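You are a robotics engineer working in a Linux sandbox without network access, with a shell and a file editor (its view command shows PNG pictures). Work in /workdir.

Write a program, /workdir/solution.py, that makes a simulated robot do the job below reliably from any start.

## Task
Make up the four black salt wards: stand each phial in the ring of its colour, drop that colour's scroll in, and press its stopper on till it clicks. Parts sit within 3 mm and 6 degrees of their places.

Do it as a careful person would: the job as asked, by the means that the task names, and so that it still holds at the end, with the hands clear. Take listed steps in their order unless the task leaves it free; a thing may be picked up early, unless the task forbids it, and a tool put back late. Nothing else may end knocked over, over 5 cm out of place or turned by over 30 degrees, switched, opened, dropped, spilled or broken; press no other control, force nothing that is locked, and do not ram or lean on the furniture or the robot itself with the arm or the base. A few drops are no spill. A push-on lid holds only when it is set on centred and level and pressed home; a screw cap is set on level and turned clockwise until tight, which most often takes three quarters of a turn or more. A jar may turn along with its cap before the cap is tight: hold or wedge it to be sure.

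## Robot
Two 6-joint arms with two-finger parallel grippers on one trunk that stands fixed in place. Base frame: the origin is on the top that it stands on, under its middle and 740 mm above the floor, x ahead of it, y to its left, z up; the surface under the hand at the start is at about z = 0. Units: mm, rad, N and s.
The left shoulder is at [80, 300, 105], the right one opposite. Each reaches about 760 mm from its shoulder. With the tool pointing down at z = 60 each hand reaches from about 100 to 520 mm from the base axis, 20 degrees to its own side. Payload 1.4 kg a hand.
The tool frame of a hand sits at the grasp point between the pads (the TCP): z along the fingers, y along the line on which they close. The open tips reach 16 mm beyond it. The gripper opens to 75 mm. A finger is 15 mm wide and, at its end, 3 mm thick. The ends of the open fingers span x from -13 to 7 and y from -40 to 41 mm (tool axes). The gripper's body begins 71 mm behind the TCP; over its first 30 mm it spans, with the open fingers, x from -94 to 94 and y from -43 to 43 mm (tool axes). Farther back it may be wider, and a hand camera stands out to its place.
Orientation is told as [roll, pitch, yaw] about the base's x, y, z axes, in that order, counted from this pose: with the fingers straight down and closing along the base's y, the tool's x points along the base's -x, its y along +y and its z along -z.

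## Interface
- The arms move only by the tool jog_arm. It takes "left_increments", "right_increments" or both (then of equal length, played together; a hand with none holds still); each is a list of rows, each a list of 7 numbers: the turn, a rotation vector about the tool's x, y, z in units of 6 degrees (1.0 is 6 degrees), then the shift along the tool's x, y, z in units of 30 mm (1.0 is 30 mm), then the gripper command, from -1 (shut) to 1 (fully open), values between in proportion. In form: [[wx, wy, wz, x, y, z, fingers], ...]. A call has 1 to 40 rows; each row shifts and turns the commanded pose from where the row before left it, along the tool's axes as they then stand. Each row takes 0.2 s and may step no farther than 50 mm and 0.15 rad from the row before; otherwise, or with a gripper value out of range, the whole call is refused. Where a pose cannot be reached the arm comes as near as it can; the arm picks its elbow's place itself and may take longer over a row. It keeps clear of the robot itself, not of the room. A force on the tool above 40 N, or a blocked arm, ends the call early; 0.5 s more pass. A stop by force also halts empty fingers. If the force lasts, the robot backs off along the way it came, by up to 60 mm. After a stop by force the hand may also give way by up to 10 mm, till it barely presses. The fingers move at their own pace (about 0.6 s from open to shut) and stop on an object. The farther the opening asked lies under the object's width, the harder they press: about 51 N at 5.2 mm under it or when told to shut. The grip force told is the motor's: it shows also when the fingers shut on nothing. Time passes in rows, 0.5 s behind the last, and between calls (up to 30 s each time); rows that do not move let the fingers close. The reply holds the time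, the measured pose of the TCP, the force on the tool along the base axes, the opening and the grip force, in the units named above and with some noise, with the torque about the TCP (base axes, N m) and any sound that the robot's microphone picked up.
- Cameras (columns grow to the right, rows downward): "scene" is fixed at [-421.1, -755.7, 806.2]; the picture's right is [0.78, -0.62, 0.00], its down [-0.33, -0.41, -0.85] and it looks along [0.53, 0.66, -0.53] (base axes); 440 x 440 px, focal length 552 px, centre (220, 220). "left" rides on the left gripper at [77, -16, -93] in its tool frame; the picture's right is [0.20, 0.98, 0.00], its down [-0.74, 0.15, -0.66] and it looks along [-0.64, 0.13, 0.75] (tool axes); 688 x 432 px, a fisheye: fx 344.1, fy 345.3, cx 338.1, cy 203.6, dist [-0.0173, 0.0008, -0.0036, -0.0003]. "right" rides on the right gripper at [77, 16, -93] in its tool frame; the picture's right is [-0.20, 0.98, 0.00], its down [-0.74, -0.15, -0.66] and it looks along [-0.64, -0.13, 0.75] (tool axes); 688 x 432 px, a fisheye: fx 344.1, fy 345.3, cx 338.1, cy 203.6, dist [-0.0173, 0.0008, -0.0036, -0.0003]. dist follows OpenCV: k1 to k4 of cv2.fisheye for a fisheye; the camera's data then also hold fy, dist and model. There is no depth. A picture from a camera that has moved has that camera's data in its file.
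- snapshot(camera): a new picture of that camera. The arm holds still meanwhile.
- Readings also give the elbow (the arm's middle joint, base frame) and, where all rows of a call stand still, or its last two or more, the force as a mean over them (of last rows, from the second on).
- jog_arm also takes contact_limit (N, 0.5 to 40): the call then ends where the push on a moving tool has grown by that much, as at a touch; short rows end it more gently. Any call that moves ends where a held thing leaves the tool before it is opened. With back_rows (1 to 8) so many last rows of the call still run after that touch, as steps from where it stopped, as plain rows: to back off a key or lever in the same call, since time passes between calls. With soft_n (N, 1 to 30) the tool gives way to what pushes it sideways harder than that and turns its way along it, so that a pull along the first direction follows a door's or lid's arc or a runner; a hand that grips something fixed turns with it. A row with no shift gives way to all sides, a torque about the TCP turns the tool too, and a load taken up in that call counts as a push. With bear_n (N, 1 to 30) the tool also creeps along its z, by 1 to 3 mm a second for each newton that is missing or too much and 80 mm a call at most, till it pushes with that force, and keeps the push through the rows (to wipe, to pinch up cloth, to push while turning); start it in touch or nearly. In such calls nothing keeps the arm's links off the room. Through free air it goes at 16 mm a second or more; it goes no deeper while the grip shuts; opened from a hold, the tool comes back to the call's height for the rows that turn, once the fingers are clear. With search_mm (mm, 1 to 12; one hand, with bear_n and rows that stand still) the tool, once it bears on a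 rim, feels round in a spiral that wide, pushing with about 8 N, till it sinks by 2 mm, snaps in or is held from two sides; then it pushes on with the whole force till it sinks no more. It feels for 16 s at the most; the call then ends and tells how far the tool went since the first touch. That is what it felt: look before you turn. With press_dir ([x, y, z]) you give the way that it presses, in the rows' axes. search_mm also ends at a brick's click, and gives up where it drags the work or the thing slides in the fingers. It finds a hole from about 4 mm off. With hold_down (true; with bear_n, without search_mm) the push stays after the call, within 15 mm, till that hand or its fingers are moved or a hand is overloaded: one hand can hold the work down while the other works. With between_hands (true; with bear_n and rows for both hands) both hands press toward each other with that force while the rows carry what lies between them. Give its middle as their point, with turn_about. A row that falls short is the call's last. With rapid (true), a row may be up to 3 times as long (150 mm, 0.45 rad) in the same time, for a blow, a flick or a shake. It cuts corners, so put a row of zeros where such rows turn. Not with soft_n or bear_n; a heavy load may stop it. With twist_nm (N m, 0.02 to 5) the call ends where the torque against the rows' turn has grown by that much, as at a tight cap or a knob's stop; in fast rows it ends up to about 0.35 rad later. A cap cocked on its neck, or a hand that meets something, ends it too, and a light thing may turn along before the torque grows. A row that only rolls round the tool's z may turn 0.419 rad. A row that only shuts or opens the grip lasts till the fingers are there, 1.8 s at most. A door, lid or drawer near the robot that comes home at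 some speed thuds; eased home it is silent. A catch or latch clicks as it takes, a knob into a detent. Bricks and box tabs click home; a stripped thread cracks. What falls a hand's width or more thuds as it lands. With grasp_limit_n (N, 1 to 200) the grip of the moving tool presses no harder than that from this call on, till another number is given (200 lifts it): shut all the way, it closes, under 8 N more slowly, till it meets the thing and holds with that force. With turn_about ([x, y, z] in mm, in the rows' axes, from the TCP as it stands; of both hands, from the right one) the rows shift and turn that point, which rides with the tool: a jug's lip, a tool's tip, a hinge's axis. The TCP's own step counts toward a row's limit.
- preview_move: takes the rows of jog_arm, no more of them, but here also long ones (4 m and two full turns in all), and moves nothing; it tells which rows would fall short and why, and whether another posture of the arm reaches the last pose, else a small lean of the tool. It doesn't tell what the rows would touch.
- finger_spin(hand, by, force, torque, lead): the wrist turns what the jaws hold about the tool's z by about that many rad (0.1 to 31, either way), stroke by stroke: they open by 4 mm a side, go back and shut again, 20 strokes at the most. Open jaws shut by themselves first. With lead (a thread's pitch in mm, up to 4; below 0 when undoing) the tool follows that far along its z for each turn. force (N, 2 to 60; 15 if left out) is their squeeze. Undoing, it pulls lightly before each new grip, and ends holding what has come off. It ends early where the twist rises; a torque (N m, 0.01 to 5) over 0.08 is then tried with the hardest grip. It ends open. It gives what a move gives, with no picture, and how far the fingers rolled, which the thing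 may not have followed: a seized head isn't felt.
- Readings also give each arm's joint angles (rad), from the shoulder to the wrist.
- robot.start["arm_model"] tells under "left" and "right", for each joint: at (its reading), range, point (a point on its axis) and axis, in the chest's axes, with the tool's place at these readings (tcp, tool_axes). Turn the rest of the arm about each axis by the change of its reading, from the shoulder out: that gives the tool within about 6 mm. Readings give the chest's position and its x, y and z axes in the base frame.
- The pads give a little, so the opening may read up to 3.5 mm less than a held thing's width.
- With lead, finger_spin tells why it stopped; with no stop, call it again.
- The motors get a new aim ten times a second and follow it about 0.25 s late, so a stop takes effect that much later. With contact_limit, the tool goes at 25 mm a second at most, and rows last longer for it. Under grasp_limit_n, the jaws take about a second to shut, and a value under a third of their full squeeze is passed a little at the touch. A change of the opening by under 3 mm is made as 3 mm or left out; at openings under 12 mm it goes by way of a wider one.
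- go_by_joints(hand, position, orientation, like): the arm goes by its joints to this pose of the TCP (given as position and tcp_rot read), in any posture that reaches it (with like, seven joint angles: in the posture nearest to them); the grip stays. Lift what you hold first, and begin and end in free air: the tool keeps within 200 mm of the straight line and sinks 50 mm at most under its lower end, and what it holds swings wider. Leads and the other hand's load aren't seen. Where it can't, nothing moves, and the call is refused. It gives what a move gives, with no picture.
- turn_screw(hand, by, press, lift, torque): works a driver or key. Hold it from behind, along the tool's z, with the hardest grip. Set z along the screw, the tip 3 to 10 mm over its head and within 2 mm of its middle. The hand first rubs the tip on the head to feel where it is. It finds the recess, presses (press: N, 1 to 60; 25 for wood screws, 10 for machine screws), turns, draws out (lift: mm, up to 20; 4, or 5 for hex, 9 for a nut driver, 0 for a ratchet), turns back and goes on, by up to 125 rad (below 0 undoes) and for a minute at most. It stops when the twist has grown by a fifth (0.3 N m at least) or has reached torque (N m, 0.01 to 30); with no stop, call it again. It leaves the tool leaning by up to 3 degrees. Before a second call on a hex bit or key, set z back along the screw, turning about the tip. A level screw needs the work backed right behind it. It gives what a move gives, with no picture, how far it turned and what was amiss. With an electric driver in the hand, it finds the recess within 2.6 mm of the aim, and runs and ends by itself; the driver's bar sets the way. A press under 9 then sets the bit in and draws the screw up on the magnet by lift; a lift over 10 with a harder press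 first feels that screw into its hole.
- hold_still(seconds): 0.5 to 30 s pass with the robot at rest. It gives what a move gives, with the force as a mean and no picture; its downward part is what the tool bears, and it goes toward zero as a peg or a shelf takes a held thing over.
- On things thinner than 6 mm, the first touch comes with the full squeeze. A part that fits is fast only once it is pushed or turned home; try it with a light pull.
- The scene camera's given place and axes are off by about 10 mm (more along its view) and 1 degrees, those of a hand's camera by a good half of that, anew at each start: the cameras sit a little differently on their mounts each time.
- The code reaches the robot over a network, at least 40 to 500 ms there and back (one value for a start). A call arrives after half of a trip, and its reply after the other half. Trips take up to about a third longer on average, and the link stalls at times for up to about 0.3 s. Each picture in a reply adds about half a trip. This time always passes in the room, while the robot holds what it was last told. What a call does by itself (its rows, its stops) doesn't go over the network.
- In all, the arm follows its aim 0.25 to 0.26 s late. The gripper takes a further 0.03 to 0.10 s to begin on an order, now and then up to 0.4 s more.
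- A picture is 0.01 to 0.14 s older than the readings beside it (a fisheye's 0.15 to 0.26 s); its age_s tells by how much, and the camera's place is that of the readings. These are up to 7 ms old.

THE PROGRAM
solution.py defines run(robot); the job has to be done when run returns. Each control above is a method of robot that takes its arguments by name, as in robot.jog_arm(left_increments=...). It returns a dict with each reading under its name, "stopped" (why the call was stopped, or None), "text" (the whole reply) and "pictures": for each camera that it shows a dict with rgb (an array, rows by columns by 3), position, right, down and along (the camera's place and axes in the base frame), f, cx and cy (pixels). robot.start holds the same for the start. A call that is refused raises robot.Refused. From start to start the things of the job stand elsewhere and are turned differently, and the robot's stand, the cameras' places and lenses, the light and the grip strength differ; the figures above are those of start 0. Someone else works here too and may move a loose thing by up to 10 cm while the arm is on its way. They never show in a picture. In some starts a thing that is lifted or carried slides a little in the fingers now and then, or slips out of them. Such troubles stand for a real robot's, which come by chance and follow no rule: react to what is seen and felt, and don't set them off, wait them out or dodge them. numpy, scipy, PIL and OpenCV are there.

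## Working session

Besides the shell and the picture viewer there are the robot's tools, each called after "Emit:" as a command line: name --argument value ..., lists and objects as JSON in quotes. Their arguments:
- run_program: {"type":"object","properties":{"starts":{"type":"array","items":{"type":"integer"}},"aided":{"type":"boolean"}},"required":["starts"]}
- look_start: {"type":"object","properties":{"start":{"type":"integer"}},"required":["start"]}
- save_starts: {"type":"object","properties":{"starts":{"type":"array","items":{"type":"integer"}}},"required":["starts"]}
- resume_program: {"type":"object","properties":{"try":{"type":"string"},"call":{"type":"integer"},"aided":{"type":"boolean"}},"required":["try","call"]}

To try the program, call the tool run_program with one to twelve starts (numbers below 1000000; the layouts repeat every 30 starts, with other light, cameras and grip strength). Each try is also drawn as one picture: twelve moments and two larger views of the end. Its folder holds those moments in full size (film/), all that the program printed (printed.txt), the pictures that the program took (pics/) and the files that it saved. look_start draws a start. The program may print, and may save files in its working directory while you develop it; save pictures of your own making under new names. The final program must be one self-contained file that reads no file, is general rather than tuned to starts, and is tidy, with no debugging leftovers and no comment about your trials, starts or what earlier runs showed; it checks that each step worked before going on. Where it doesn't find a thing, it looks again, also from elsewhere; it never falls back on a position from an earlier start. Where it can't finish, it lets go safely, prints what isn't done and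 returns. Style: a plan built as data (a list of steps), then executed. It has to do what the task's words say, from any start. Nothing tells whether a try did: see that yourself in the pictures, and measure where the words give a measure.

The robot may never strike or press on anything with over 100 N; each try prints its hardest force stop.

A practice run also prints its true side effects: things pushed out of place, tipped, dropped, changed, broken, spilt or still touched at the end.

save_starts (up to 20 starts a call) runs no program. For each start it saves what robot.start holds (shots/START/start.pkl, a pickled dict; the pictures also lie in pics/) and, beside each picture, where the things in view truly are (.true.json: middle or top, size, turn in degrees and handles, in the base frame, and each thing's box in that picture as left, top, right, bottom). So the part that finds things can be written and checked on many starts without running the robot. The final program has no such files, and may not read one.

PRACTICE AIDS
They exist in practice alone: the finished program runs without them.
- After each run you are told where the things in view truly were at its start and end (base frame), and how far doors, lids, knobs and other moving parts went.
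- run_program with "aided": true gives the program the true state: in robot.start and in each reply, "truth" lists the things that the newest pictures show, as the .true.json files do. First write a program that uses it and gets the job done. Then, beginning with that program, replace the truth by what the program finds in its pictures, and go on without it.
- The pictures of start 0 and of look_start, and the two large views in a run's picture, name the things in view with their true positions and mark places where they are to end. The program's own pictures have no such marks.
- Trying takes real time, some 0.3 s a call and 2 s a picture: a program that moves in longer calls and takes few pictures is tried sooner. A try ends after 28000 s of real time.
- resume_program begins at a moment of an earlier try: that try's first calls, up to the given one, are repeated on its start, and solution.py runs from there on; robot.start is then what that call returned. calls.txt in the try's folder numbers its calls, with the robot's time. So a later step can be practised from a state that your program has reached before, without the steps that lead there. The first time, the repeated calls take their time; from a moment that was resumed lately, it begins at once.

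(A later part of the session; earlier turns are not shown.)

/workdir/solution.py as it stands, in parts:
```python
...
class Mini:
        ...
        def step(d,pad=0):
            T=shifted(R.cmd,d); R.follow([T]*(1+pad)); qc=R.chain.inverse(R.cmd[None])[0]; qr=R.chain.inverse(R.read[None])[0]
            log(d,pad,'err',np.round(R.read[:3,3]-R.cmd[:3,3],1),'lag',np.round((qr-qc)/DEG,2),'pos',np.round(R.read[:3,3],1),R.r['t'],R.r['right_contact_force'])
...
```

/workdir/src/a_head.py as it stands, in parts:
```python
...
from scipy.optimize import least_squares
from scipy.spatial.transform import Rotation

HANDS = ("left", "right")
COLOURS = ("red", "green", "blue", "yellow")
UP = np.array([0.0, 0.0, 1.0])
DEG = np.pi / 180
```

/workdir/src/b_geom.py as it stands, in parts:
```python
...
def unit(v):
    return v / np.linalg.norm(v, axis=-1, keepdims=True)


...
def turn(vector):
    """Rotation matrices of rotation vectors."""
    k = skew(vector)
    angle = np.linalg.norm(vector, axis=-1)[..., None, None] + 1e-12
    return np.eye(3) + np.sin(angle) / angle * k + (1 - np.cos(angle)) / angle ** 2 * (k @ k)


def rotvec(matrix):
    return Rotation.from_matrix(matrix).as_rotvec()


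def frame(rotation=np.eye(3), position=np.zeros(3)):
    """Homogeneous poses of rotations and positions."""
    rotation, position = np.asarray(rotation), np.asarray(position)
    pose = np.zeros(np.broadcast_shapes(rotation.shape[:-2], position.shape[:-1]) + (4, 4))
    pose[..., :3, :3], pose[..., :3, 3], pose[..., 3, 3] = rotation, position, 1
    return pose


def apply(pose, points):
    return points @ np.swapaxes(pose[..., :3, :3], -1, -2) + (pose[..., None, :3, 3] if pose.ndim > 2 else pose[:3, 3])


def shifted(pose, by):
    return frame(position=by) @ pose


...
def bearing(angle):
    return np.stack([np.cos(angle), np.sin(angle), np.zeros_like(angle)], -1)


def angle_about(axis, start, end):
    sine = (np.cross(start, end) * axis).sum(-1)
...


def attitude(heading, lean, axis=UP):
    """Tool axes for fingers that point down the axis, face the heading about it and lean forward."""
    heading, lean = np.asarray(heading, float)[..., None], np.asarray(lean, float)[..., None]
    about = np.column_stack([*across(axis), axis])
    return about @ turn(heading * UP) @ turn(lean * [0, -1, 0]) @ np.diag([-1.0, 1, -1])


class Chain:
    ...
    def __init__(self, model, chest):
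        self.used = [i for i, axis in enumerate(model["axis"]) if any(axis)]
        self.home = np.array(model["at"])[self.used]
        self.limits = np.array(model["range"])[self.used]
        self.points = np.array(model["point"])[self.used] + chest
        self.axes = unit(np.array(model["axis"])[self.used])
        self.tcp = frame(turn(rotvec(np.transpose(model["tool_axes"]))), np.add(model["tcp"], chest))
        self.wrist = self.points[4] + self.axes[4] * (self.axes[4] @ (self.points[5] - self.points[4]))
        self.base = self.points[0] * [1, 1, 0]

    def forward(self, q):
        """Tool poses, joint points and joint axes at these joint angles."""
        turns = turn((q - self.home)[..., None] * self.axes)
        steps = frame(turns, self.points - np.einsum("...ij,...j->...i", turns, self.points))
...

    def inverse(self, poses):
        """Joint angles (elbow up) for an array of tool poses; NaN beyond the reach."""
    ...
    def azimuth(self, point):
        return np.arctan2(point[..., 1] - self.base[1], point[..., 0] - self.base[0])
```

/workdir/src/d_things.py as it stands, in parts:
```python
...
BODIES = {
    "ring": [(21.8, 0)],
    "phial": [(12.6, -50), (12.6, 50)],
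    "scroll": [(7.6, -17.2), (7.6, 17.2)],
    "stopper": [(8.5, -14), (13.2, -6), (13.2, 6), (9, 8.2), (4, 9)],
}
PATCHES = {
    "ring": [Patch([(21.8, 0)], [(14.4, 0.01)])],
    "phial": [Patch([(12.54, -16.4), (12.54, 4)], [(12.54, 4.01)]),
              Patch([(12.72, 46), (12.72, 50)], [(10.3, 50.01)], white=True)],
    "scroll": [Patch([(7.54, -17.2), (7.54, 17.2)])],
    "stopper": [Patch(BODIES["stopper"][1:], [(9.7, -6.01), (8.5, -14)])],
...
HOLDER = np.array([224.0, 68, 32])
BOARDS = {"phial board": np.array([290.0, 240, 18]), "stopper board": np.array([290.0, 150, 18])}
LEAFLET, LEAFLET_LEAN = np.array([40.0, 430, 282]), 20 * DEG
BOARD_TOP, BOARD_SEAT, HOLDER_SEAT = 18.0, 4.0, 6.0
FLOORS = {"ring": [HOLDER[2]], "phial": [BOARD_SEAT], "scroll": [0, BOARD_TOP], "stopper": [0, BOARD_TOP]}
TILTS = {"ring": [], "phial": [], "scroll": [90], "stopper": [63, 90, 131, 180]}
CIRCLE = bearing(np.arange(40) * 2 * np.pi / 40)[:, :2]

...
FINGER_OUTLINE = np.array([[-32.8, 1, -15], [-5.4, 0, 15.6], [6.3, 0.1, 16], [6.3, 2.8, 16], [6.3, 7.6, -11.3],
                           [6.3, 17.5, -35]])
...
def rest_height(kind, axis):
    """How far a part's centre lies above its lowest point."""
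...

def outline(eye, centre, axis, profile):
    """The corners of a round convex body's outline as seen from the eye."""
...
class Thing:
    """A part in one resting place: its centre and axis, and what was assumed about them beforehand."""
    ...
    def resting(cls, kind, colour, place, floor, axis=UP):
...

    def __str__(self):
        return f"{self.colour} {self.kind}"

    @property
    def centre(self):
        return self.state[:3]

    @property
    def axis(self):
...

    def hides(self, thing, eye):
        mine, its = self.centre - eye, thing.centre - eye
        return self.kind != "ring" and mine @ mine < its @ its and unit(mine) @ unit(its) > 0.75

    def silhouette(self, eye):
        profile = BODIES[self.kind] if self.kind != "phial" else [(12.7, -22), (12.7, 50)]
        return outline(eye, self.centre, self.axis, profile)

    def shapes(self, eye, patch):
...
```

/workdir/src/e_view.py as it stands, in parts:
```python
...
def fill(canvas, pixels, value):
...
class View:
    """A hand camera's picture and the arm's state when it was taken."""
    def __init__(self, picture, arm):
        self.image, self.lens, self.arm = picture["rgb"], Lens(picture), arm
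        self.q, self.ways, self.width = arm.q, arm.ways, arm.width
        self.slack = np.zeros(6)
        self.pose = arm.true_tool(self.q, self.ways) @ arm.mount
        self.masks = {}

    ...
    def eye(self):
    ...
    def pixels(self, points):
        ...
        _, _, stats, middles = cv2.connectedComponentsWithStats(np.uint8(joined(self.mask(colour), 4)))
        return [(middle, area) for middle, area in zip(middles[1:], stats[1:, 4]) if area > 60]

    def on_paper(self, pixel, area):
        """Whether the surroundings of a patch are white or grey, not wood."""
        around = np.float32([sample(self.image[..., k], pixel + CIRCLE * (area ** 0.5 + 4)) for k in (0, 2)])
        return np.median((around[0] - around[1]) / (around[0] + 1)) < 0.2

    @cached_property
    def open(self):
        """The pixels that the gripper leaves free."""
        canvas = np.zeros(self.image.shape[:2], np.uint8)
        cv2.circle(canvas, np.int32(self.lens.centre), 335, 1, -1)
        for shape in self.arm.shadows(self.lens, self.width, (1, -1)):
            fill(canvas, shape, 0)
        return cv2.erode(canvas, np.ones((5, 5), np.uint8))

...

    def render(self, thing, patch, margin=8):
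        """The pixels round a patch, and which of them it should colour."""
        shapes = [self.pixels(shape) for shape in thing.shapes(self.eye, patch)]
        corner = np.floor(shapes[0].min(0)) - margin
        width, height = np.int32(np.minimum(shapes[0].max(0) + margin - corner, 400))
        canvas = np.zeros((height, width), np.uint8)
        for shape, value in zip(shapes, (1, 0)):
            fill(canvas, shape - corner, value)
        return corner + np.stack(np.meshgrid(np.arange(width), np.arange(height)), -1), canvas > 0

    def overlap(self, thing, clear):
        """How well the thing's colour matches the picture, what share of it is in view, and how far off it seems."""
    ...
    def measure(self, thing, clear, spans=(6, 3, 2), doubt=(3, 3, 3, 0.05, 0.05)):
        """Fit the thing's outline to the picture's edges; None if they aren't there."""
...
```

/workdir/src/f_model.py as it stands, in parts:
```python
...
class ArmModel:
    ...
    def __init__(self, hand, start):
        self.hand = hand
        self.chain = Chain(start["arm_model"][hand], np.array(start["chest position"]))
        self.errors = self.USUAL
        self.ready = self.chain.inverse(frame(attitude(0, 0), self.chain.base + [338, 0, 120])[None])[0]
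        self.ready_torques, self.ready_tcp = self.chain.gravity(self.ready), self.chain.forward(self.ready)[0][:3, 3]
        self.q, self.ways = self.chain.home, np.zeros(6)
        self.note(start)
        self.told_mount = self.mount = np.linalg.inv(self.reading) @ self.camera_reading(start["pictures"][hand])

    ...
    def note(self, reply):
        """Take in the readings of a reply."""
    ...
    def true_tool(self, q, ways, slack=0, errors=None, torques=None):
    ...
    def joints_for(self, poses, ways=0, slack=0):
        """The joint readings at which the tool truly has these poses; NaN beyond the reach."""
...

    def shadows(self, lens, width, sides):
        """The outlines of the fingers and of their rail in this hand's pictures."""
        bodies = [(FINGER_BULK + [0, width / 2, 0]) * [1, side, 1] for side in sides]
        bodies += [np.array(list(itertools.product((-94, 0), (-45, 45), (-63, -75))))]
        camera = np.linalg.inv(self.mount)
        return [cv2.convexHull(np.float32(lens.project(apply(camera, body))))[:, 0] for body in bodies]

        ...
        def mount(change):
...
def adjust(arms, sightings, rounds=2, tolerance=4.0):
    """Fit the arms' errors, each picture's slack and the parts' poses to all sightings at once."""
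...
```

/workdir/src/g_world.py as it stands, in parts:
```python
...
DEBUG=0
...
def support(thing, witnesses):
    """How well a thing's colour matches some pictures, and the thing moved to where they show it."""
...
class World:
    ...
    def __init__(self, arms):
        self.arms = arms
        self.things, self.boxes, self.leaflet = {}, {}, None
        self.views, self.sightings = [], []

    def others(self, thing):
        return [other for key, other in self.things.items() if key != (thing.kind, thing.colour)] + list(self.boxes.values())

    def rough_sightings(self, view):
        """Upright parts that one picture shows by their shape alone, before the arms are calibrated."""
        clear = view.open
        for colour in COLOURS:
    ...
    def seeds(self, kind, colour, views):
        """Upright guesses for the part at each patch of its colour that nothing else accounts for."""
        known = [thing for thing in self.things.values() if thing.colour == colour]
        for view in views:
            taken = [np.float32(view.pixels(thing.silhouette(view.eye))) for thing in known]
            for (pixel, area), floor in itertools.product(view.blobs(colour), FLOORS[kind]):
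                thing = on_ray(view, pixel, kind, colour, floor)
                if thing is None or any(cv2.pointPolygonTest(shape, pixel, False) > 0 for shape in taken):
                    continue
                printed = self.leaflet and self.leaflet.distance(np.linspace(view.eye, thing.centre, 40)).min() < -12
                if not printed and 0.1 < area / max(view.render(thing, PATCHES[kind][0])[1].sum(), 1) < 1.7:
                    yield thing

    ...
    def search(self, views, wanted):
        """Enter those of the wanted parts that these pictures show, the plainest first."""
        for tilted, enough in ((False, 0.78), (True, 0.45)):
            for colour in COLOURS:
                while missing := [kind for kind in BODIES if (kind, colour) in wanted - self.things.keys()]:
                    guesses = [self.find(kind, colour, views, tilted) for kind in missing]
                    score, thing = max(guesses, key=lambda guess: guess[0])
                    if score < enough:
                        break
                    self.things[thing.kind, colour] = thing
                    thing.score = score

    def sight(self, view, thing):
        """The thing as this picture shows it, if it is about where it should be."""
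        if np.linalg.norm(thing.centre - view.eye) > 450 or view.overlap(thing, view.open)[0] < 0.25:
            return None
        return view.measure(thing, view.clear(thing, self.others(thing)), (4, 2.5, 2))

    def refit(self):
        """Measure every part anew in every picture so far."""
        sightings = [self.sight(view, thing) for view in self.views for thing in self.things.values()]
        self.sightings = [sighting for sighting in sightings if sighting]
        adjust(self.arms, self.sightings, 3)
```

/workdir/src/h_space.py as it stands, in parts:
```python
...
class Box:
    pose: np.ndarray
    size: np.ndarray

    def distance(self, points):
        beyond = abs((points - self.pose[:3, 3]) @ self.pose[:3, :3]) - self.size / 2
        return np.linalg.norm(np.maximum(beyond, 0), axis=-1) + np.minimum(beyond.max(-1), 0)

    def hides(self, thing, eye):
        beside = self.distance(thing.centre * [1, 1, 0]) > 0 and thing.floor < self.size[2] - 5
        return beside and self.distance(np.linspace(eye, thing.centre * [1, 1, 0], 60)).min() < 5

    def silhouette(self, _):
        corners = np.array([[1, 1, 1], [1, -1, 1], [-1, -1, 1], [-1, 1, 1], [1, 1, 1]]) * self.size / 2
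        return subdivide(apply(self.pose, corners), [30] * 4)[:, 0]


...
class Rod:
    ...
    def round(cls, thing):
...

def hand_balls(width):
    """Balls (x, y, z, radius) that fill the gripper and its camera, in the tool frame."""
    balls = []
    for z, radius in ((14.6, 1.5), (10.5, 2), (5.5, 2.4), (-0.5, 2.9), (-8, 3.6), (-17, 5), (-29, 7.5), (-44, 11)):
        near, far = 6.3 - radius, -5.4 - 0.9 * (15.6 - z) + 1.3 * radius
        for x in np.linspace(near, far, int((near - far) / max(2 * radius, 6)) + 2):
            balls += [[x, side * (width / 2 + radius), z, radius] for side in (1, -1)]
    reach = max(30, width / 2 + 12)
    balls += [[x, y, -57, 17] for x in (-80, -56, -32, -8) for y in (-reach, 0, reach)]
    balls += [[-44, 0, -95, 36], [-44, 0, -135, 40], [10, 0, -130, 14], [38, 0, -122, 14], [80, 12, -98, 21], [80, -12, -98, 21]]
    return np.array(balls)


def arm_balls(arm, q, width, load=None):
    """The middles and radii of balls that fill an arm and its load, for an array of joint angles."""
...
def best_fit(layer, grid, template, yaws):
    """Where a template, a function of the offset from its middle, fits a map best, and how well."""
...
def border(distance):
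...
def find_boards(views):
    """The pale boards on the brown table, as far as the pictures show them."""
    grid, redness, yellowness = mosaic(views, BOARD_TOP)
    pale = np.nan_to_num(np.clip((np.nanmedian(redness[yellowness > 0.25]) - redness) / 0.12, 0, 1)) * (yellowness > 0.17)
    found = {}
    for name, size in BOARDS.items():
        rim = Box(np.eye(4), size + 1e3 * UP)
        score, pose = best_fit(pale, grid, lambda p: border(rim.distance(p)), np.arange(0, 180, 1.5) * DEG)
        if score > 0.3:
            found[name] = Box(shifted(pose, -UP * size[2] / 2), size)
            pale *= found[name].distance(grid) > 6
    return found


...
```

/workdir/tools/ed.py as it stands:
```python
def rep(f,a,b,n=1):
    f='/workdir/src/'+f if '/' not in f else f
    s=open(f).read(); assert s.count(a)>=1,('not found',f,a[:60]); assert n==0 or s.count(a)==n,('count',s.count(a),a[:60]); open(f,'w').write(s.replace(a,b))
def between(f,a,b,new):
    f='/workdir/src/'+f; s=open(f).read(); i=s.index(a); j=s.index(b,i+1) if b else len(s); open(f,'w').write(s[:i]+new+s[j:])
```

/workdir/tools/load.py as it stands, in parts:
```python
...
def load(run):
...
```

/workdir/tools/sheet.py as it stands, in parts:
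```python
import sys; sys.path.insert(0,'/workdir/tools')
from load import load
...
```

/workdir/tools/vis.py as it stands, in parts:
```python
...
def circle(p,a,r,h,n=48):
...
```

```bash
cd /workdir
cat > tools/build.py <<'EOF'
import glob,sys,re
final='--final' in sys.argv; args=[a for a in sys.argv[1:] if a!='--final']
parts=[open(f).read().rstrip('\n') for f in sorted(glob.glob('/workdir/src/[a-z]_*.py'))]
extra=[open(f).read().rstrip('\n') for f in args]
src='\n\n\n'.join(parts+extra)+'\n'
if final: src=''.join(l for l in src.splitlines(True) if not l.rstrip().endswith('# DBG'))
compile(src,'solution.py','exec')
open('/workdir/solution.py','w').write(src)
print(src.count('\n'),'lines')
EOF
cat > /tmp/e.py <<'EOF'
import sys,re; sys.path.insert(0,'/workdir/tools')
from ed import *
s=open('/workdir/src/g_world.py').read()
s=s.replace('DEBUG=0\n','').replace('                    thing.score = score\n','                    thing.score = score  # DBG\n                    log("   found", thing, round(score, 2), thing.state.round(2))  # DBG\n')
s=re.sub(r"        if DEBUG and verdicts.*\n","",s)
open('/workdir/src/g_world.py','w').write(s)
rep('d_things.py','''    def silhouette(self, eye):
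        profile = BODIES[self.kind] if self.kind != "phial" else [(12.7, -22), (12.7, 50)]
        return outline(eye, self.centre, self.axis, profile)
''','''    def silhouette(self, eye):
        return outline(eye, self.centre, self.axis, BODIES[self.kind])
''')
rep('d_things.py','''    def __str__(self):
        return f"{self.colour} {self.kind}"
''','''    def __str__(self):
        return f"{self.colour} {self.kind}"

    @property
    def key(self):
        return self.kind, self.colour
''')
rep('b_geom.py','''def attitude(''','''def align(start, end):
    """The least rotation that takes one direction into another."""
    normal = np.cross(start, end)
    return turn(normal * np.arctan2(np.linalg.norm(normal), start @ end) / (np.linalg.norm(normal) + 1e-12))


def attitude(''')
rep('b_geom.py','''        self.base = self.points[0] * [1, 1, 0]
''','''        self.base = self.points[0] * [1, 1, 0]
        upper, fore = np.diff(self.points[1:4], axis=0)
        straight = self.home[2] + angle_about(self.axes[2], fore, upper)
        self.limits[2, 0] = max(self.limits[2, 0], straight + 12 * DEG)
''')
rep('e_view.py','self.q, self.ways, self.width = arm.q, arm.ways, arm.width','self.q, self.ways, self.width, self.load = arm.q, arm.ways, arm.width, arm.load')
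between('e_view.py','    @cached_property','    def render(','''    def uncovered(self, sides, load=None):
        """The pixels that these fingers and the load leave free."""
        canvas = np.zeros(self.image.shape[:2], np.uint8)
        cv2.circle(canvas, np.int32(self.lens.centre), 335, 1, -1)
        for shape in self.arm.shadows(self.lens, self.width, sides, load):
            fill(canvas, shape, 0)
        return cv2.erode(canvas, np.ones((5, 5), np.uint8))

    @cached_property
    def open(self):
        return self.uncovered((1, -1), self.load)

    def clear(self, thing, others, canvas=None):
        """The pixels where nothing covers the thing or could be taken for it."""
        canvas = self.open.copy() if canvas is None else canvas
        for other in others:
            if other.hides(thing, self.eye):
                fill(canvas, self.pixels(other.silhouette(self.eye)), 0)
            elif other.colour == thing.colour and other.behind(thing, self.eye):
                shapes = [self.pixels(shape) for shape in other.shapes(self.eye, PATCHES[other.kind][0])]
                cv2.fillPoly(canvas, [np.int32(np.round(shape)) for shape in shapes], 0)
        return canvas

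''')
rep('d_things.py','''    def hides(self, thing, eye):
        mine, its = self.centre - eye, thing.centre - eye
        return self.kind != "ring" and mine @ mine < its @ its and unit(mine) @ unit(its) > 0.75
''','''    def in_line(self, thing, eye):
        return unit(self.centre - eye) @ unit(thing.centre - eye) > 0.75

    def hides(self, thing, eye):
        nearer = np.linalg.norm(self.centre - eye) < np.linalg.norm(thing.centre - eye)
        return self.kind != "ring" and nearer and self.in_line(thing, eye)
''')
rep('e_view.py','other.behind(thing','other.in_line(thing')
rep('h_space.py','''    size: np.ndarray

    def distance''','''    size: np.ndarray
    colour = None

    def distance''')
rep('f_model.py','''    def shadows(self, lens, width, sides):
        """The outlines of the fingers and of their rail in this hand's pictures."""
''','''    def shadows(self, lens, width, sides, load):
        """The outlines of the fingers, their rail and their load in this hand's pictures."""
''')
rep('f_model.py','''        camera = np.linalg.inv(self.mount)
''','''        bodies += [load.silhouette(self.mount[:3, 3])] if load else []
        camera = np.linalg.inv(self.mount)
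''')
rep('f_model.py','self.q, self.ways = self.chain.home, np.zeros(6)','self.q, self.ways, self.load = self.chain.home, np.zeros(6), None')
rep('g_world.py','''        return [other for key, other in self.things.items() if key != (thing.kind, thing.colour)] + list(self.boxes.values())
''','''        return [other for other in self.things.values() if other.key != thing.key] + list(self.boxes.values())

    def floor_at(self, place, margin=0):
        """The height of what lies under a place, with the boxes grown by the margin."""
        return max([0] + [box.size[2] for box in self.boxes.values() if box.footprint(place) < margin])

    def floor_for(self, kind, place, margin=0):
        """The height at which a part stands there; phials stand in sockets."""
        floor = self.floor_at(place, margin)
        if kind == "phial" and floor == HOLDER[2]:
            return HOLDER_SEAT
        return BOARD_SEAT if kind == "phial" and floor == BOARD_TOP else floor

    def fit_holder(self):
        """The holder, from the rings on its top."""
        rings = np.array([thing.centre for thing in self.things.values() if thing.kind == "ring"])
        if len(rings) == len(COLOURS):
            x, y, _ = np.linalg.svd(rings - rings.mean(0))[2][0]
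            self.boxes["holder"] = Box(frame(turn(np.arctan2(y, x) * UP), rings.mean(0) * [1, 1, 0.5]), HOLDER)
''')
rep('h_space.py','''    def hides(self, thing, eye):
        beside = self.distance(thing.centre * [1, 1, 0]) > 0 and thing.floor < self.size[2] - 5
''','''    def footprint(self, points):
        """The level distance from the box, below zero over it."""
        return Box(self.pose, self.size + 1e4 * UP).distance(points)

    def hides(self, thing, eye):
        beside = self.footprint(thing.centre) > 0 and thing.floor < self.size[2] - 5
''')
rep('h_space.py','''        rim = Box(np.eye(4), size + 1e3 * UP)
        score, pose = best_fit(pale, grid, lambda p: border(rim.distance(p)), np.arange(0, 180, 1.5) * DEG)
''','''        score, pose = best_fit(pale, grid, lambda p: border(Box(np.eye(4), size).footprint(p)), np.arange(0, 180, 1.5) * DEG)
''')
rep('g_world.py','''                printed = self.leaflet''','''                if kind != "ring" and all(floor != self.floor_for(kind, thing.centre, margin) for margin in (-20, 20)):
                    continue
                printed = self.leaflet''')
rep('d_things.py','''FLOORS = {"ring": [HOLDER[2]], "phial": [BOARD_SEAT], "scroll": [0, BOARD_TOP], "stopper": [0, BOARD_TOP]}
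TILTS = {"ring": [], "phial": [], ''','''FLOORS = {"ring": [HOLDER[2]], "phial": [BOARD_SEAT, HOLDER_SEAT, 0], "scroll": [0, BOARD_TOP], "stopper": [0, BOARD_TOP]}
TILTS = {"ring": [], "phial": [], ''')
rep('g_world.py','''                    self.things[thing.kind, colour] = thing
''','''                    self.things[thing.key] = thing
''')
between('g_world.py','    def sight(',None,'''    def sight(self, view, thing):
        """The thing as this picture shows it, if it is about where it should be."""
        if np.linalg.norm(thing.centre - view.eye) > 450 or not view.overlap(thing, view.open)[1]:
            return None
        clear = view.clear(thing, self.others(thing))
        match, moved = support(thing, [(view, clear)])
        for guess in (thing, moved) if match > 0.2 else ():
            sighting = view.measure(guess, clear, (5, 3, 2))
            if sighting:
                return replace(sighting, thing=thing)
        return None

    def refit(self):
        """Measure every part anew in every picture so far."""
        sightings = [self.sight(view, thing) for view in self.views for thing in self.things.values()]
        self.sightings = [sighting for sighting in sightings if sighting]
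        adjust(self.arms, self.sightings, 3)

    def observe(self, view):
        """Take in a new picture; returns the keys of the parts that it confirms."""
        self.views.append(view)
        fresh = [sighting for thing in self.things.values() if (sighting := self.sight(view, thing))]
        self.sightings += fresh
        adjust(self.arms, self.sightings)
        for sighting in fresh:
            if sighting.misfit > 9:
                log("   renew", sighting.thing, round(sighting.misfit, 1))  # DBG
                old = sighting.thing
                sighting.thing = self.things[old.key] = Thing(*old.key, old.centre, old.axis, np.maximum(old.spread, SHIFTED))
                adjust(self.arms, self.sightings, 3, 30)
        log("   view", len(self.views) - 1, " ".join(f"{s.thing.colour[0]}{s.thing.kind[:2]}:{s.misfit:.0f}" for s in fresh), (view.slack / DEG).round(2))  # DBG
        return {sighting.thing.key for sighting in fresh}
''')
rep('d_things.py','CIRCLE = ','SHIFTED = np.array([20, 20, 0.4, 0.01, 0.01, 0.01])\nCIRCLE = ')
EOF
python3 /tmp/e.py
cat > src/i_arm.py <<'EOF'
# ---------------------------------------------------------------- moving an arm

class Setback(Exception):
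    """Something did not go as planned."""


class Arm(ArmModel):
    """Moves an arm to true poses, in spite of its joints' friction."""

    FRICTION = np.array([0.22, 0.4, 0.33, 0.2, 0.25, 0.25]) * DEG
    STILL = 0.05 * DEG

    def __init__(self, robot, hand):
        super().__init__(hand, robot.start)
        self.robot, self.command, self.opening = robot, self.reading, self.width
        self.lead, self.bias, self.slack = np.zeros((3, 6))

    @property
    def tool(self):
        return self.true_tool(self.q, self.ways, self.slack)

    def send(self, poses, **options):
        """Command these poses of the tool, one a row."""
        rows = []
        for pose in poses:
            step, self.command = np.linalg.inv(self.command) @ pose, pose
            rows.append(np.r_[rotvec(step[:3, :3]) / (6 * DEG), step[:3, 3] / 30, min(self.opening / 37.5 - 1, 1)].tolist())
        for first in range(0, len(rows), 40):
            reply = self.robot.jog_arm(**{f"{self.hand}_increments": rows[first:first + 40]}, **options)
            self.note(reply)
            if reply["stopped"]:
                log("   STOPPED", reply["text"][:500])  # DBG
                self.command, self.lead, self.bias = self.reading, np.zeros(6), np.zeros(6)
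                break
        return reply

    def follow(self, path, **options):
        """Move through these joint readings, leading each joint by what its friction holds back."""
        commands, anchor = [], self.q
        for q in [*path, path[-1]]:
            moved = abs(q - anchor) > self.STILL
            self.lead, anchor = np.where(moved, np.sign(q - anchor), self.lead), np.where(moved, q, anchor)
            commands.append(q + self.bias + self.lead * self.FRICTION)
        reply = self.send(self.chain.forward(np.array(commands))[0], **options)
        if reply["stopped"]:
            raise Setback(f"the {self.hand} arm was stopped: {reply['stopped']}")
        self.bias = np.clip(commands[-1] - self.q - self.lead * self.FRICTION, -0.8 * DEG, 0.8 * DEG)

    def move(self, pose, pace=10, **options):
        """Move the tool straight to a true pose, by so many mm a row."""
        start = self.tool
        shift, twist = pose[:3, 3] - start[:3, 3], rotvec(pose[:3, :3] @ start[:3, :3].T)
        shares = np.linspace(0, 1, int(max(np.linalg.norm(shift) / pace, np.linalg.norm(twist) / 0.06)) + 2)[1:, None]
        path = self.joints_for(frame(turn(shares * twist) @ start[:3, :3], start[:3, 3] + shares * shift), self.ways, self.slack)
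        if self.chain.slack(path).min() < 0:
            raise Setback(f"a move is beyond the {self.hand} arm's reach")
        ways = np.where(abs(path - self.q) > self.STILL, np.sign(path - self.q), self.ways)
        self.follow(path - self.errors[2] * (ways - self.ways), **options)

    def miss(self, pose):
        """How far the lower end of the load, or else the tool, is from where this pose has it."""
        point = self.load.centre - self.load.axis * rest_height(self.load.kind, UP) if self.load else np.zeros(3)
        return apply(self.tool, point) - apply(pose, point)

    def settle(self, pose, tolerance=0.5):
        """Move to a true pose, and correct what remains."""
        for _ in range(6):
            if np.linalg.norm(self.miss(pose) * [1, 1, 0.5]) < tolerance:
                break
            self.move(pose)
            log("      miss", self.miss(pose).round(1), (self.bias / DEG).round(2))  # DBG

    def grip(self, opening, force=200):
        self.opening = opening
        return self.send([self.command], grasp_limit_n=force)

    def snapshot(self):
        return View(self.robot.snapshot(camera=self.hand)["pictures"][self.hand], self)

    def polar(self, azimuth, radius, height, lean, spin=0):
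        """The joint angles for a tool pose given round this arm's waist, in mm and degrees."""
        place = self.chain.base + radius * bearing(azimuth * DEG) + height * UP
        return self.chain.inverse(frame(attitude((azimuth + spin) * DEG, lean * DEG), place)[None])[0]

    def joint_line(self, corners):
        """Rows of joint angles along straight lines between these."""
        path = []
        for start, end in itertools.pairwise(corners):
            tools = self.chain.forward(np.linspace(start, end, 9))[0]
            length = np.linalg.norm(np.diff(tools[:, :3, 3], axis=0), axis=1).max() * 8
            angle = np.linalg.norm(rotvec(tools[1:, :3, :3] @ np.swapaxes(tools[:-1, :3, :3], 1, 2)), axis=1).max() * 8
            path += list(np.linspace(start, end, int(max(length / 28, angle / 0.1, abs(end - start).max() / 0.1)) + 2)[1:])
        return np.array(path)
EOF
cat > src/j_plan.py <<'EOF'
# ---------------------------------------------------------------- choosing grasps and ways

@dataclass
class Grip:
    """How a kind of part is held: where along its axis, how hard, and how far it is lifted and backed off from."""
    height: float
    force: float
    rise: float


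GRIPS = {"phial": Grip(25, 30, 50), "scroll": Grip(14, 12, 35), "stopper": Grip(0.5, 200, 35)}
PAD = np.array([0, 0, 7.0])
LEANS, HEADINGS = np.arange(-180, 180, 5) * DEG, np.arange(0, 360, 12) * DEG
HOP_COST = 5.0


def diameter(kind):
    return 2 * max(radius for radius, _ in BODIES[kind])


def open_width(kind):
    return diameter(kind) + 18


def backed(poses, by):
    return poses @ frame(position=-by * UP)


def grasp_poses(thing, axes):
    """Tool poses with these axes that hold the thing, with the fingertips off its floor."""
    poses = frame(axes, thing.centre + GRIPS[thing.kind].height * thing.axis - axes @ PAD)
    tips = np.array(list(itertools.product(FINGER_OUTLINE[1:3, 0], np.array([-0.5, 0.5]) * open_width(thing.kind), [16])))
    poses[..., 2, 3] += np.maximum(thing.floor + 2.5 - apply(poses, tips)[..., 2].min(-1), 0)
    return poses


def holding_poses(load, target, axes):
    """Tool poses, as near to these axes as may be, that bring the load to the target."""
    axes = align(axes @ load.axis, target.axis) @ axes
    return frame(axes, target.centre - axes @ load.centre)


@dataclass
class Hop:
    """One pick and place: the arm, its grasp, where the part is to go and whether that is its goal."""
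    arm: Arm
    thing: Thing
    grasp: np.ndarray
    target: Thing
    final: bool
    cost: float


class Planner:
    def __init__(self, world):
        self.world = world

    def clearances(self, arm, q, width, ignored=(), load=None):
        """For each row of joint angles, the least room round the arm; the fingertips may come nearer to floors."""
        world = self.world
        middles, radii = arm_balls(arm, q, width, load)
        floors = np.min([middles[..., 2], *(box.distance(middles) for box in world.boxes.values())], 0)
        room = [floors * np.where(radii < 4, 2, 1) + np.where(radii < 4, radii, 0) * -1]
        room += [Rod.round(thing).distance(middles) for thing in world.things.values()
                 if thing.kind != "ring" and thing.key not in ignored]
        room += [world.leaflet.distance(middles) + 3] if world.leaflet else []
        room += [world.left_limit - middles[..., 1] + 15, TRUNK.distance(middles)]
        other = world.arms[1 - world.arms.index(arm)]
        for middle, radius in zip(*(balls[..., -BULKY:, :][0] if balls.ndim > 1 else balls[-BULKY:]
                                    for balls in arm_balls(other, other.q[None], other.width))):
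            room.append(np.linalg.norm(middles - middle, axis=-1) - radius - 25)
        return (np.min(room, 0) - radii).min(-1)

    def rate(self, arm, poses, thing, ignored):
        """The cost of taking or leaving the thing with each of these tool poses; infinite where that won't do."""
        rise, flat = GRIPS[thing.kind].rise, poses.reshape(-1, 4, 4)
        costs = np.full(len(flat), np.inf)
        rows = np.flatnonzero((flat[:, 2, 2] < -0.15) & (abs(flat[:, 2, 1]) < 0.4))
        q = np.array([arm.joints_for(p) for p in (flat[rows], backed(flat[rows], rise), shifted(flat[rows], 0.8 * rise * UP))])
        slack = arm.chain.slack(q).min(0)
        rows, q, slack = rows[slack > 3 * DEG], q[:, slack > 3 * DEG], slack[slack > 3 * DEG]
        if len(rows):
            room = np.min([self.clearances(arm, part, open_width(thing.kind), ignored) for part in q[:2]], 0)
            lean = np.arctan2(-flat[rows, 2, 0], -flat[rows, 2, 2])
            cost = ((lean - 20 * DEG) / (18 * DEG)) ** 2 + (np.maximum(14 - room, 0) / 6) ** 2
            cost += (np.maximum(12 * DEG - slack, 0) / (7 * DEG)) ** 2 + (flat[rows, 2, 1] / 0.2) ** 2
            cost += (((q[0] - arm.ready)[:, 4:] / [50 * DEG, 110 * DEG]) ** 2).sum(1)
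            costs[rows] = np.where(room > 0, cost, np.inf)
        return costs.reshape(poses.shape[:-2])

    def station(self, thing, ignored):
        """For each arm and lean to the thing's axis, the cost of its best grasp; also those grasps."""
        poses = grasp_poses(thing, attitude(HEADINGS[None], LEANS[:, None], thing.axis))
        costs = np.array([self.rate(arm, poses, thing, ignored) for arm in self.world.arms])
        return costs.min(2), poses[np.arange(len(LEANS)), costs.argmin(2)]

    def free_spots(self, thing, count):
        """Well spread, roomy places between the boards' middles, or on a board, to set a part down."""
        world = self.world
        ys = [box.pose[1, 3] for box in world.boxes.values()]
        spots = np.array(list(itertools.product(np.arange(200, 480, 15.0), np.arange(min(ys) - 60, max(ys) - 60, 15.0), [0])))
        room = [np.linalg.norm((spots - other.centre)[:, :2], axis=1) - 15 for other in world.things.values() if other.key != thing.key]
        room += [1.5 * abs(box.footprint(spots)) if name == "stopper board" else box.footprint(spots) for name, box in world.boxes.items()]
        room = np.min(room + ([world.leaflet.distance(spots) - 40] if world.leaflet else []), 0)
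        chosen = []
        while len(chosen) < count and room.max() > 28:
            chosen.append(spots[room.argmax()])
            room[np.linalg.norm(spots - chosen[-1], axis=1) < 90] = 0
        return [spot + world.floor_at(spot) * UP for spot in chosen]

    def first_hop(self, thing, goal, ignored):
        """The first of the hops that bring a part to its goal most easily, by way of free spots if need be."""
        departure, grasps = self.station(thing, [thing.key])
        onward = [(self.station(goal, [thing.key, *ignored])[0], goal, None)]
        if (departure + onward[0][0]).min() > HOP_COST + 1:
            axes = [UP] if thing.axis[2] > 0.3 else [UP, *bearing(np.arange(0, 360, 60) * DEG)]
            stops = [Thing.resting(*thing.key, spot, spot[2], axis) for spot in self.free_spots(thing, 5) for axis in axes]
            stations = [self.station(stop, [thing.key]) for stop in stops]
            tips = range(-3, 4) if thing.kind == "stopper" else [0]
            for _ in range(2):
                best = np.min([costs for costs, *_ in onward], 0)
                onward = onward[:1] + [(np.roll(costs, tip, 1) + 0.15 * tip ** 2 + (costs + best).min() + HOP_COST, stop, np.roll(poses, tip, 1))
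                                       for stop, (costs, poses) in zip(stops, stations) for tip in tips]
        totals = departure + np.array([costs for costs, *_ in onward])
        choice, hand, lean = np.unravel_index(totals.argmin(), totals.shape)
        _, target, poses = onward[choice]
        grasp = grasps[hand, lean]
        if choice:
            target = Thing.resting(*thing.key, target.centre, target.floor, poses[hand, lean, :3, :3] @ grasp[:3, :3].T @ thing.axis)
        log("   hop", thing, HANDS[hand], "lean", round(LEANS[lean] / DEG), "cost", totals.min().round(1), "direct", (departure + onward[0][0]).min().round(1), "to", target.state.round(1))  # DBG
        return Hop(self.world.arms[hand], thing, grasp, target, choice == 0, totals.min())

    def placing(self, arm, target, ignored):
        """The best tool pose that brings the arm's load to the target."""
        pose = holding_poses(arm.load, target, arm.tool[:3, :3])
        axes = turn(HEADINGS[:, None] / 2 * [[[1]], [[-1]]] * target.axis).reshape(-1, 3, 3) @ pose[:3, :3]
        poses = frame(axes, target.centre - axes @ arm.load.centre)
        costs = self.rate(arm, poses, target, ignored)
        if not np.isfinite(costs.min()):
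            raise Setback(f"there is no room to put the {target}")
        return poses[costs.argmin()]

    def route(self, arm, goal):
        """Rows of joint angles that lead to the goal with the most room, by way of raised poses."""
        def detours(q):
            pose = arm.chain.forward(q)[0]
            inward = -bearing(arm.chain.azimuth(pose[:3, 3]))
            vias = arm.chain.inverse(np.array([shifted(pose, up * UP + pull * inward) for up, pull in DETOURS]))
            return [q, *vias[arm.chain.slack(vias) > 2 * DEG]]

        width = max(arm.width, arm.opening)
        wanted = min(22, *self.clearances(arm, np.array([arm.q, goal]), width, load=arm.load) + 6)
        options = [np.array([arm.q, first, second, goal]) for first in detours(arm.q) for second in detours(goal)]
        options.sort(key=lambda corners: np.linalg.norm(np.diff(arm.chain.forward(corners)[0][:, :3, 3], axis=0), axis=1).sum())
        best = -np.inf, None
        for corners in options:
            path = arm.joint_line(corners)
            fine = np.vstack([path, (path[1:] + path[:-1]) / 2])
            near_ends = np.exp(-np.linalg.norm(arm.chain.forward(fine)[0][:, None, :3, 3] - arm.chain.forward(corners[::3])[0][:, :3, 3], axis=2).min(1) / 25)
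            room = (self.clearances(arm, fine, width, load=arm.load) + 12 * near_ends).min()
            if arm.load and arm.load.kind == "phial":
                room = min(room, 25 + (20 - np.arccos(arm.true_tool(path, 0)[:, 2, :3] @ arm.load.axis).max() / DEG))
            best = max(best, (room, path), key=lambda option: option[0])
            if room > wanted:
                break
        log("   route room", round(best[0], 1), "rows", len(best[1]))  # DBG
        if best[0] < 2:
            raise Setback(f"the {arm.hand} arm finds no free way")
        return best[1]
EOF
cat >> src/h_space.py <<'EOF'
EOF
python3 - <<'EOF'
import sys; sys.path.insert(0,'/workdir/tools')
from ed import *
rep('h_space.py','def hand_balls(','''TRUNK = Rod(400 * UP, UP, 55, 800)


def hand_balls(''')
rep('j_plan.py','''        room = [floors * np.where(radii < 4, 2, 1) + np.where(radii < 4, radii, 0) * -1]
''','''        room = [np.where(radii < 4, 4 * floors - 3 * radii, floors)]
''')
rep('j_plan.py','''        for middle, radius in zip(*(balls[..., -BULKY:, :][0] if balls.ndim > 1 else balls[-BULKY:]
                                    for balls in arm_balls(other, other.q[None], other.width))):
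            room.append(np.linalg.norm(middles - middle, axis=-1) - radius - 25)
''','''        centres, sizes = arm_balls(other, other.q[None], other.width)
        bulk = cKDTree(np.vstack([centres[0, sizes > 15], other.tool[None, :3, 3]]))
        room += [bulk.query(middles, distance_upper_bound=150)[0] - 60]
''')
rep('j_plan.py','HOP_COST = 5.0\n','DETOURS = [(25, 0), (60, 0), (100, 0), (25, 40), (60, 50), (100, 70), (70, 120), (130, 130), (0, 80)]\nHOP_COST = 5.0\n')
rep('a_head.py','from scipy.spatial.transform','from scipy.spatial import cKDTree\nfrom scipy.spatial.transform')
rep('g_world.py','''        self.views, self.sightings = [], []
''','''        self.views, self.sightings = [], []

    @property
    def left_limit(self):
        """How far to the left the room is known to be free."""
        board = self.boxes.get("phial board")
        return max(self.arms[0].chain.base[1] + 110, board.pose[1, 3] + board.size[1] / 2 + 100 if board else 0)
''')
EOF
cat > tools/S.py <<'EOF'
# from S import *  -> everything in src/
import glob as _g,sys as _s,sys
_s.path.insert(0,'/workdir/tools')
VERBOSE=[0]
def log(*a):
    if VERBOSE[0]: print(*a)
for _f in sorted(_g.glob('/workdir/src/[a-y]_*.py')): exec(compile(open(_f).read(),_f,'exec'))
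from load import load
from sheet import sheet
from truth import truth
np.set_printoptions(precision=2,suppress=True,linewidth=200)
RUNS=['007_start%d'%s for s in (94,95,101,102,103,107,108,116)]
EOF
python3 - <<'EOF'
import sys; sys.path.insert(0,'/workdir/tools')
from S import *
import pickle
class R: start=pickle.load(open('/workdir/shots/0/start.pkl','rb'))
a=Arm(R,'left'); print(a.chain.limits/DEG, a.ready/DEG, a.chain.axes)
for p in [(0,338,170,12),(-5,300,170,10,35),(-8,200,160,0,45),(-15,190,160,0,-10),(-50,190,160,0,0),(-70,190,160,0,40),(-55,300,170,10,0),(-30,320,170,10,-40),(-25,300,180,30,0),(-10,260,170,10,40),(0,150,230,15),(0,630,130,50),(0,660,30,45)]:
    q=a.polar(*p); m,r=arm_balls(a,q[None],75); print(p,(q/DEG).round(),round(a.chain.slack(q)/DEG),'ymax',(m[0,:,1]+r).max().round(),'zmin',(m[0,:,2]-r).min().round())
EOF
```

```text
[[-148.    173.  ]
 [ -88.    118.  ]
 [  25.74  175.  ]
 [ -88.     88.  ]
 [   2.    178.  ]
 [-118.    118.  ]] [ 0.   24.67 75.56 79.76 90.    0.01] [[ 0.    0.   -1.  ]
 [ 0.01  1.    0.  ]
 [ 0.01  1.    0.  ]
 [ 0.01  1.    0.  ]
 [ 1.   -0.01 -0.01]
 [ 0.01  0.01  1.  ]]
(0, 338, 170, 12) [ 0. 14. 77. 76. 90.  0.] 12 ymax 367.0 zmin 119.0
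(-5, 300, 170, 10, 35) [ 3.  7. 86. 79. 95. 33.] 9 ymax 368.0 zmin 120.0
(-8, 200, 160, 0, 45) [  0.  -8. 104.  84.  90.  37.] 4 ymax 377.0 zmin 120.0
(-15, 190, 160, 0, -10) [ 17.  -8. 104.  84.  90.  -8.] 4 ymax 355.0 zmin 120.0
(-50, 190, 160, 0, 0) [ 50.  -8. 104.  84.  90.   0.] 4 ymax 362.0 zmin 120.0
(-70, 190, 160, 0, 40) [ 63. -10. 105.  84.  90.  33.] 4 ymax 372.0 zmin 120.0
(-55, 300, 170, 10, 0) [55.  7. 86. 77. 90.  0.] 11 ymax 327.0 zmin 120.0
(-30, 320, 170, 10, -40) [ 32.  12.  80.  80.  84. -38.] 8 ymax 332.0 zmin 120.0
(-25, 300, 180, 30, 0) [ 25. -11. 104.  57.  90.   0.] 31 ymax 363.0 zmin 120.0
(-10, 260, 170, 10, 40) [ 8. -2. 95. 79. 96. 38.] 9 ymax 349.0 zmin 121.0
(0, 150, 230, 15) [  0. -24.  97.  92.  90.   0.] -4 ymax 367.0 zmin 115.0
(0, 630, 130, 50) [ 0. 52. 41. 37. 90.  0.] 15 ymax 367.0 zmin 96.0
(0, 660, 30, 45) [ 0. nan nan nan 90.  0.] -57 ymax nan zmin nan
```

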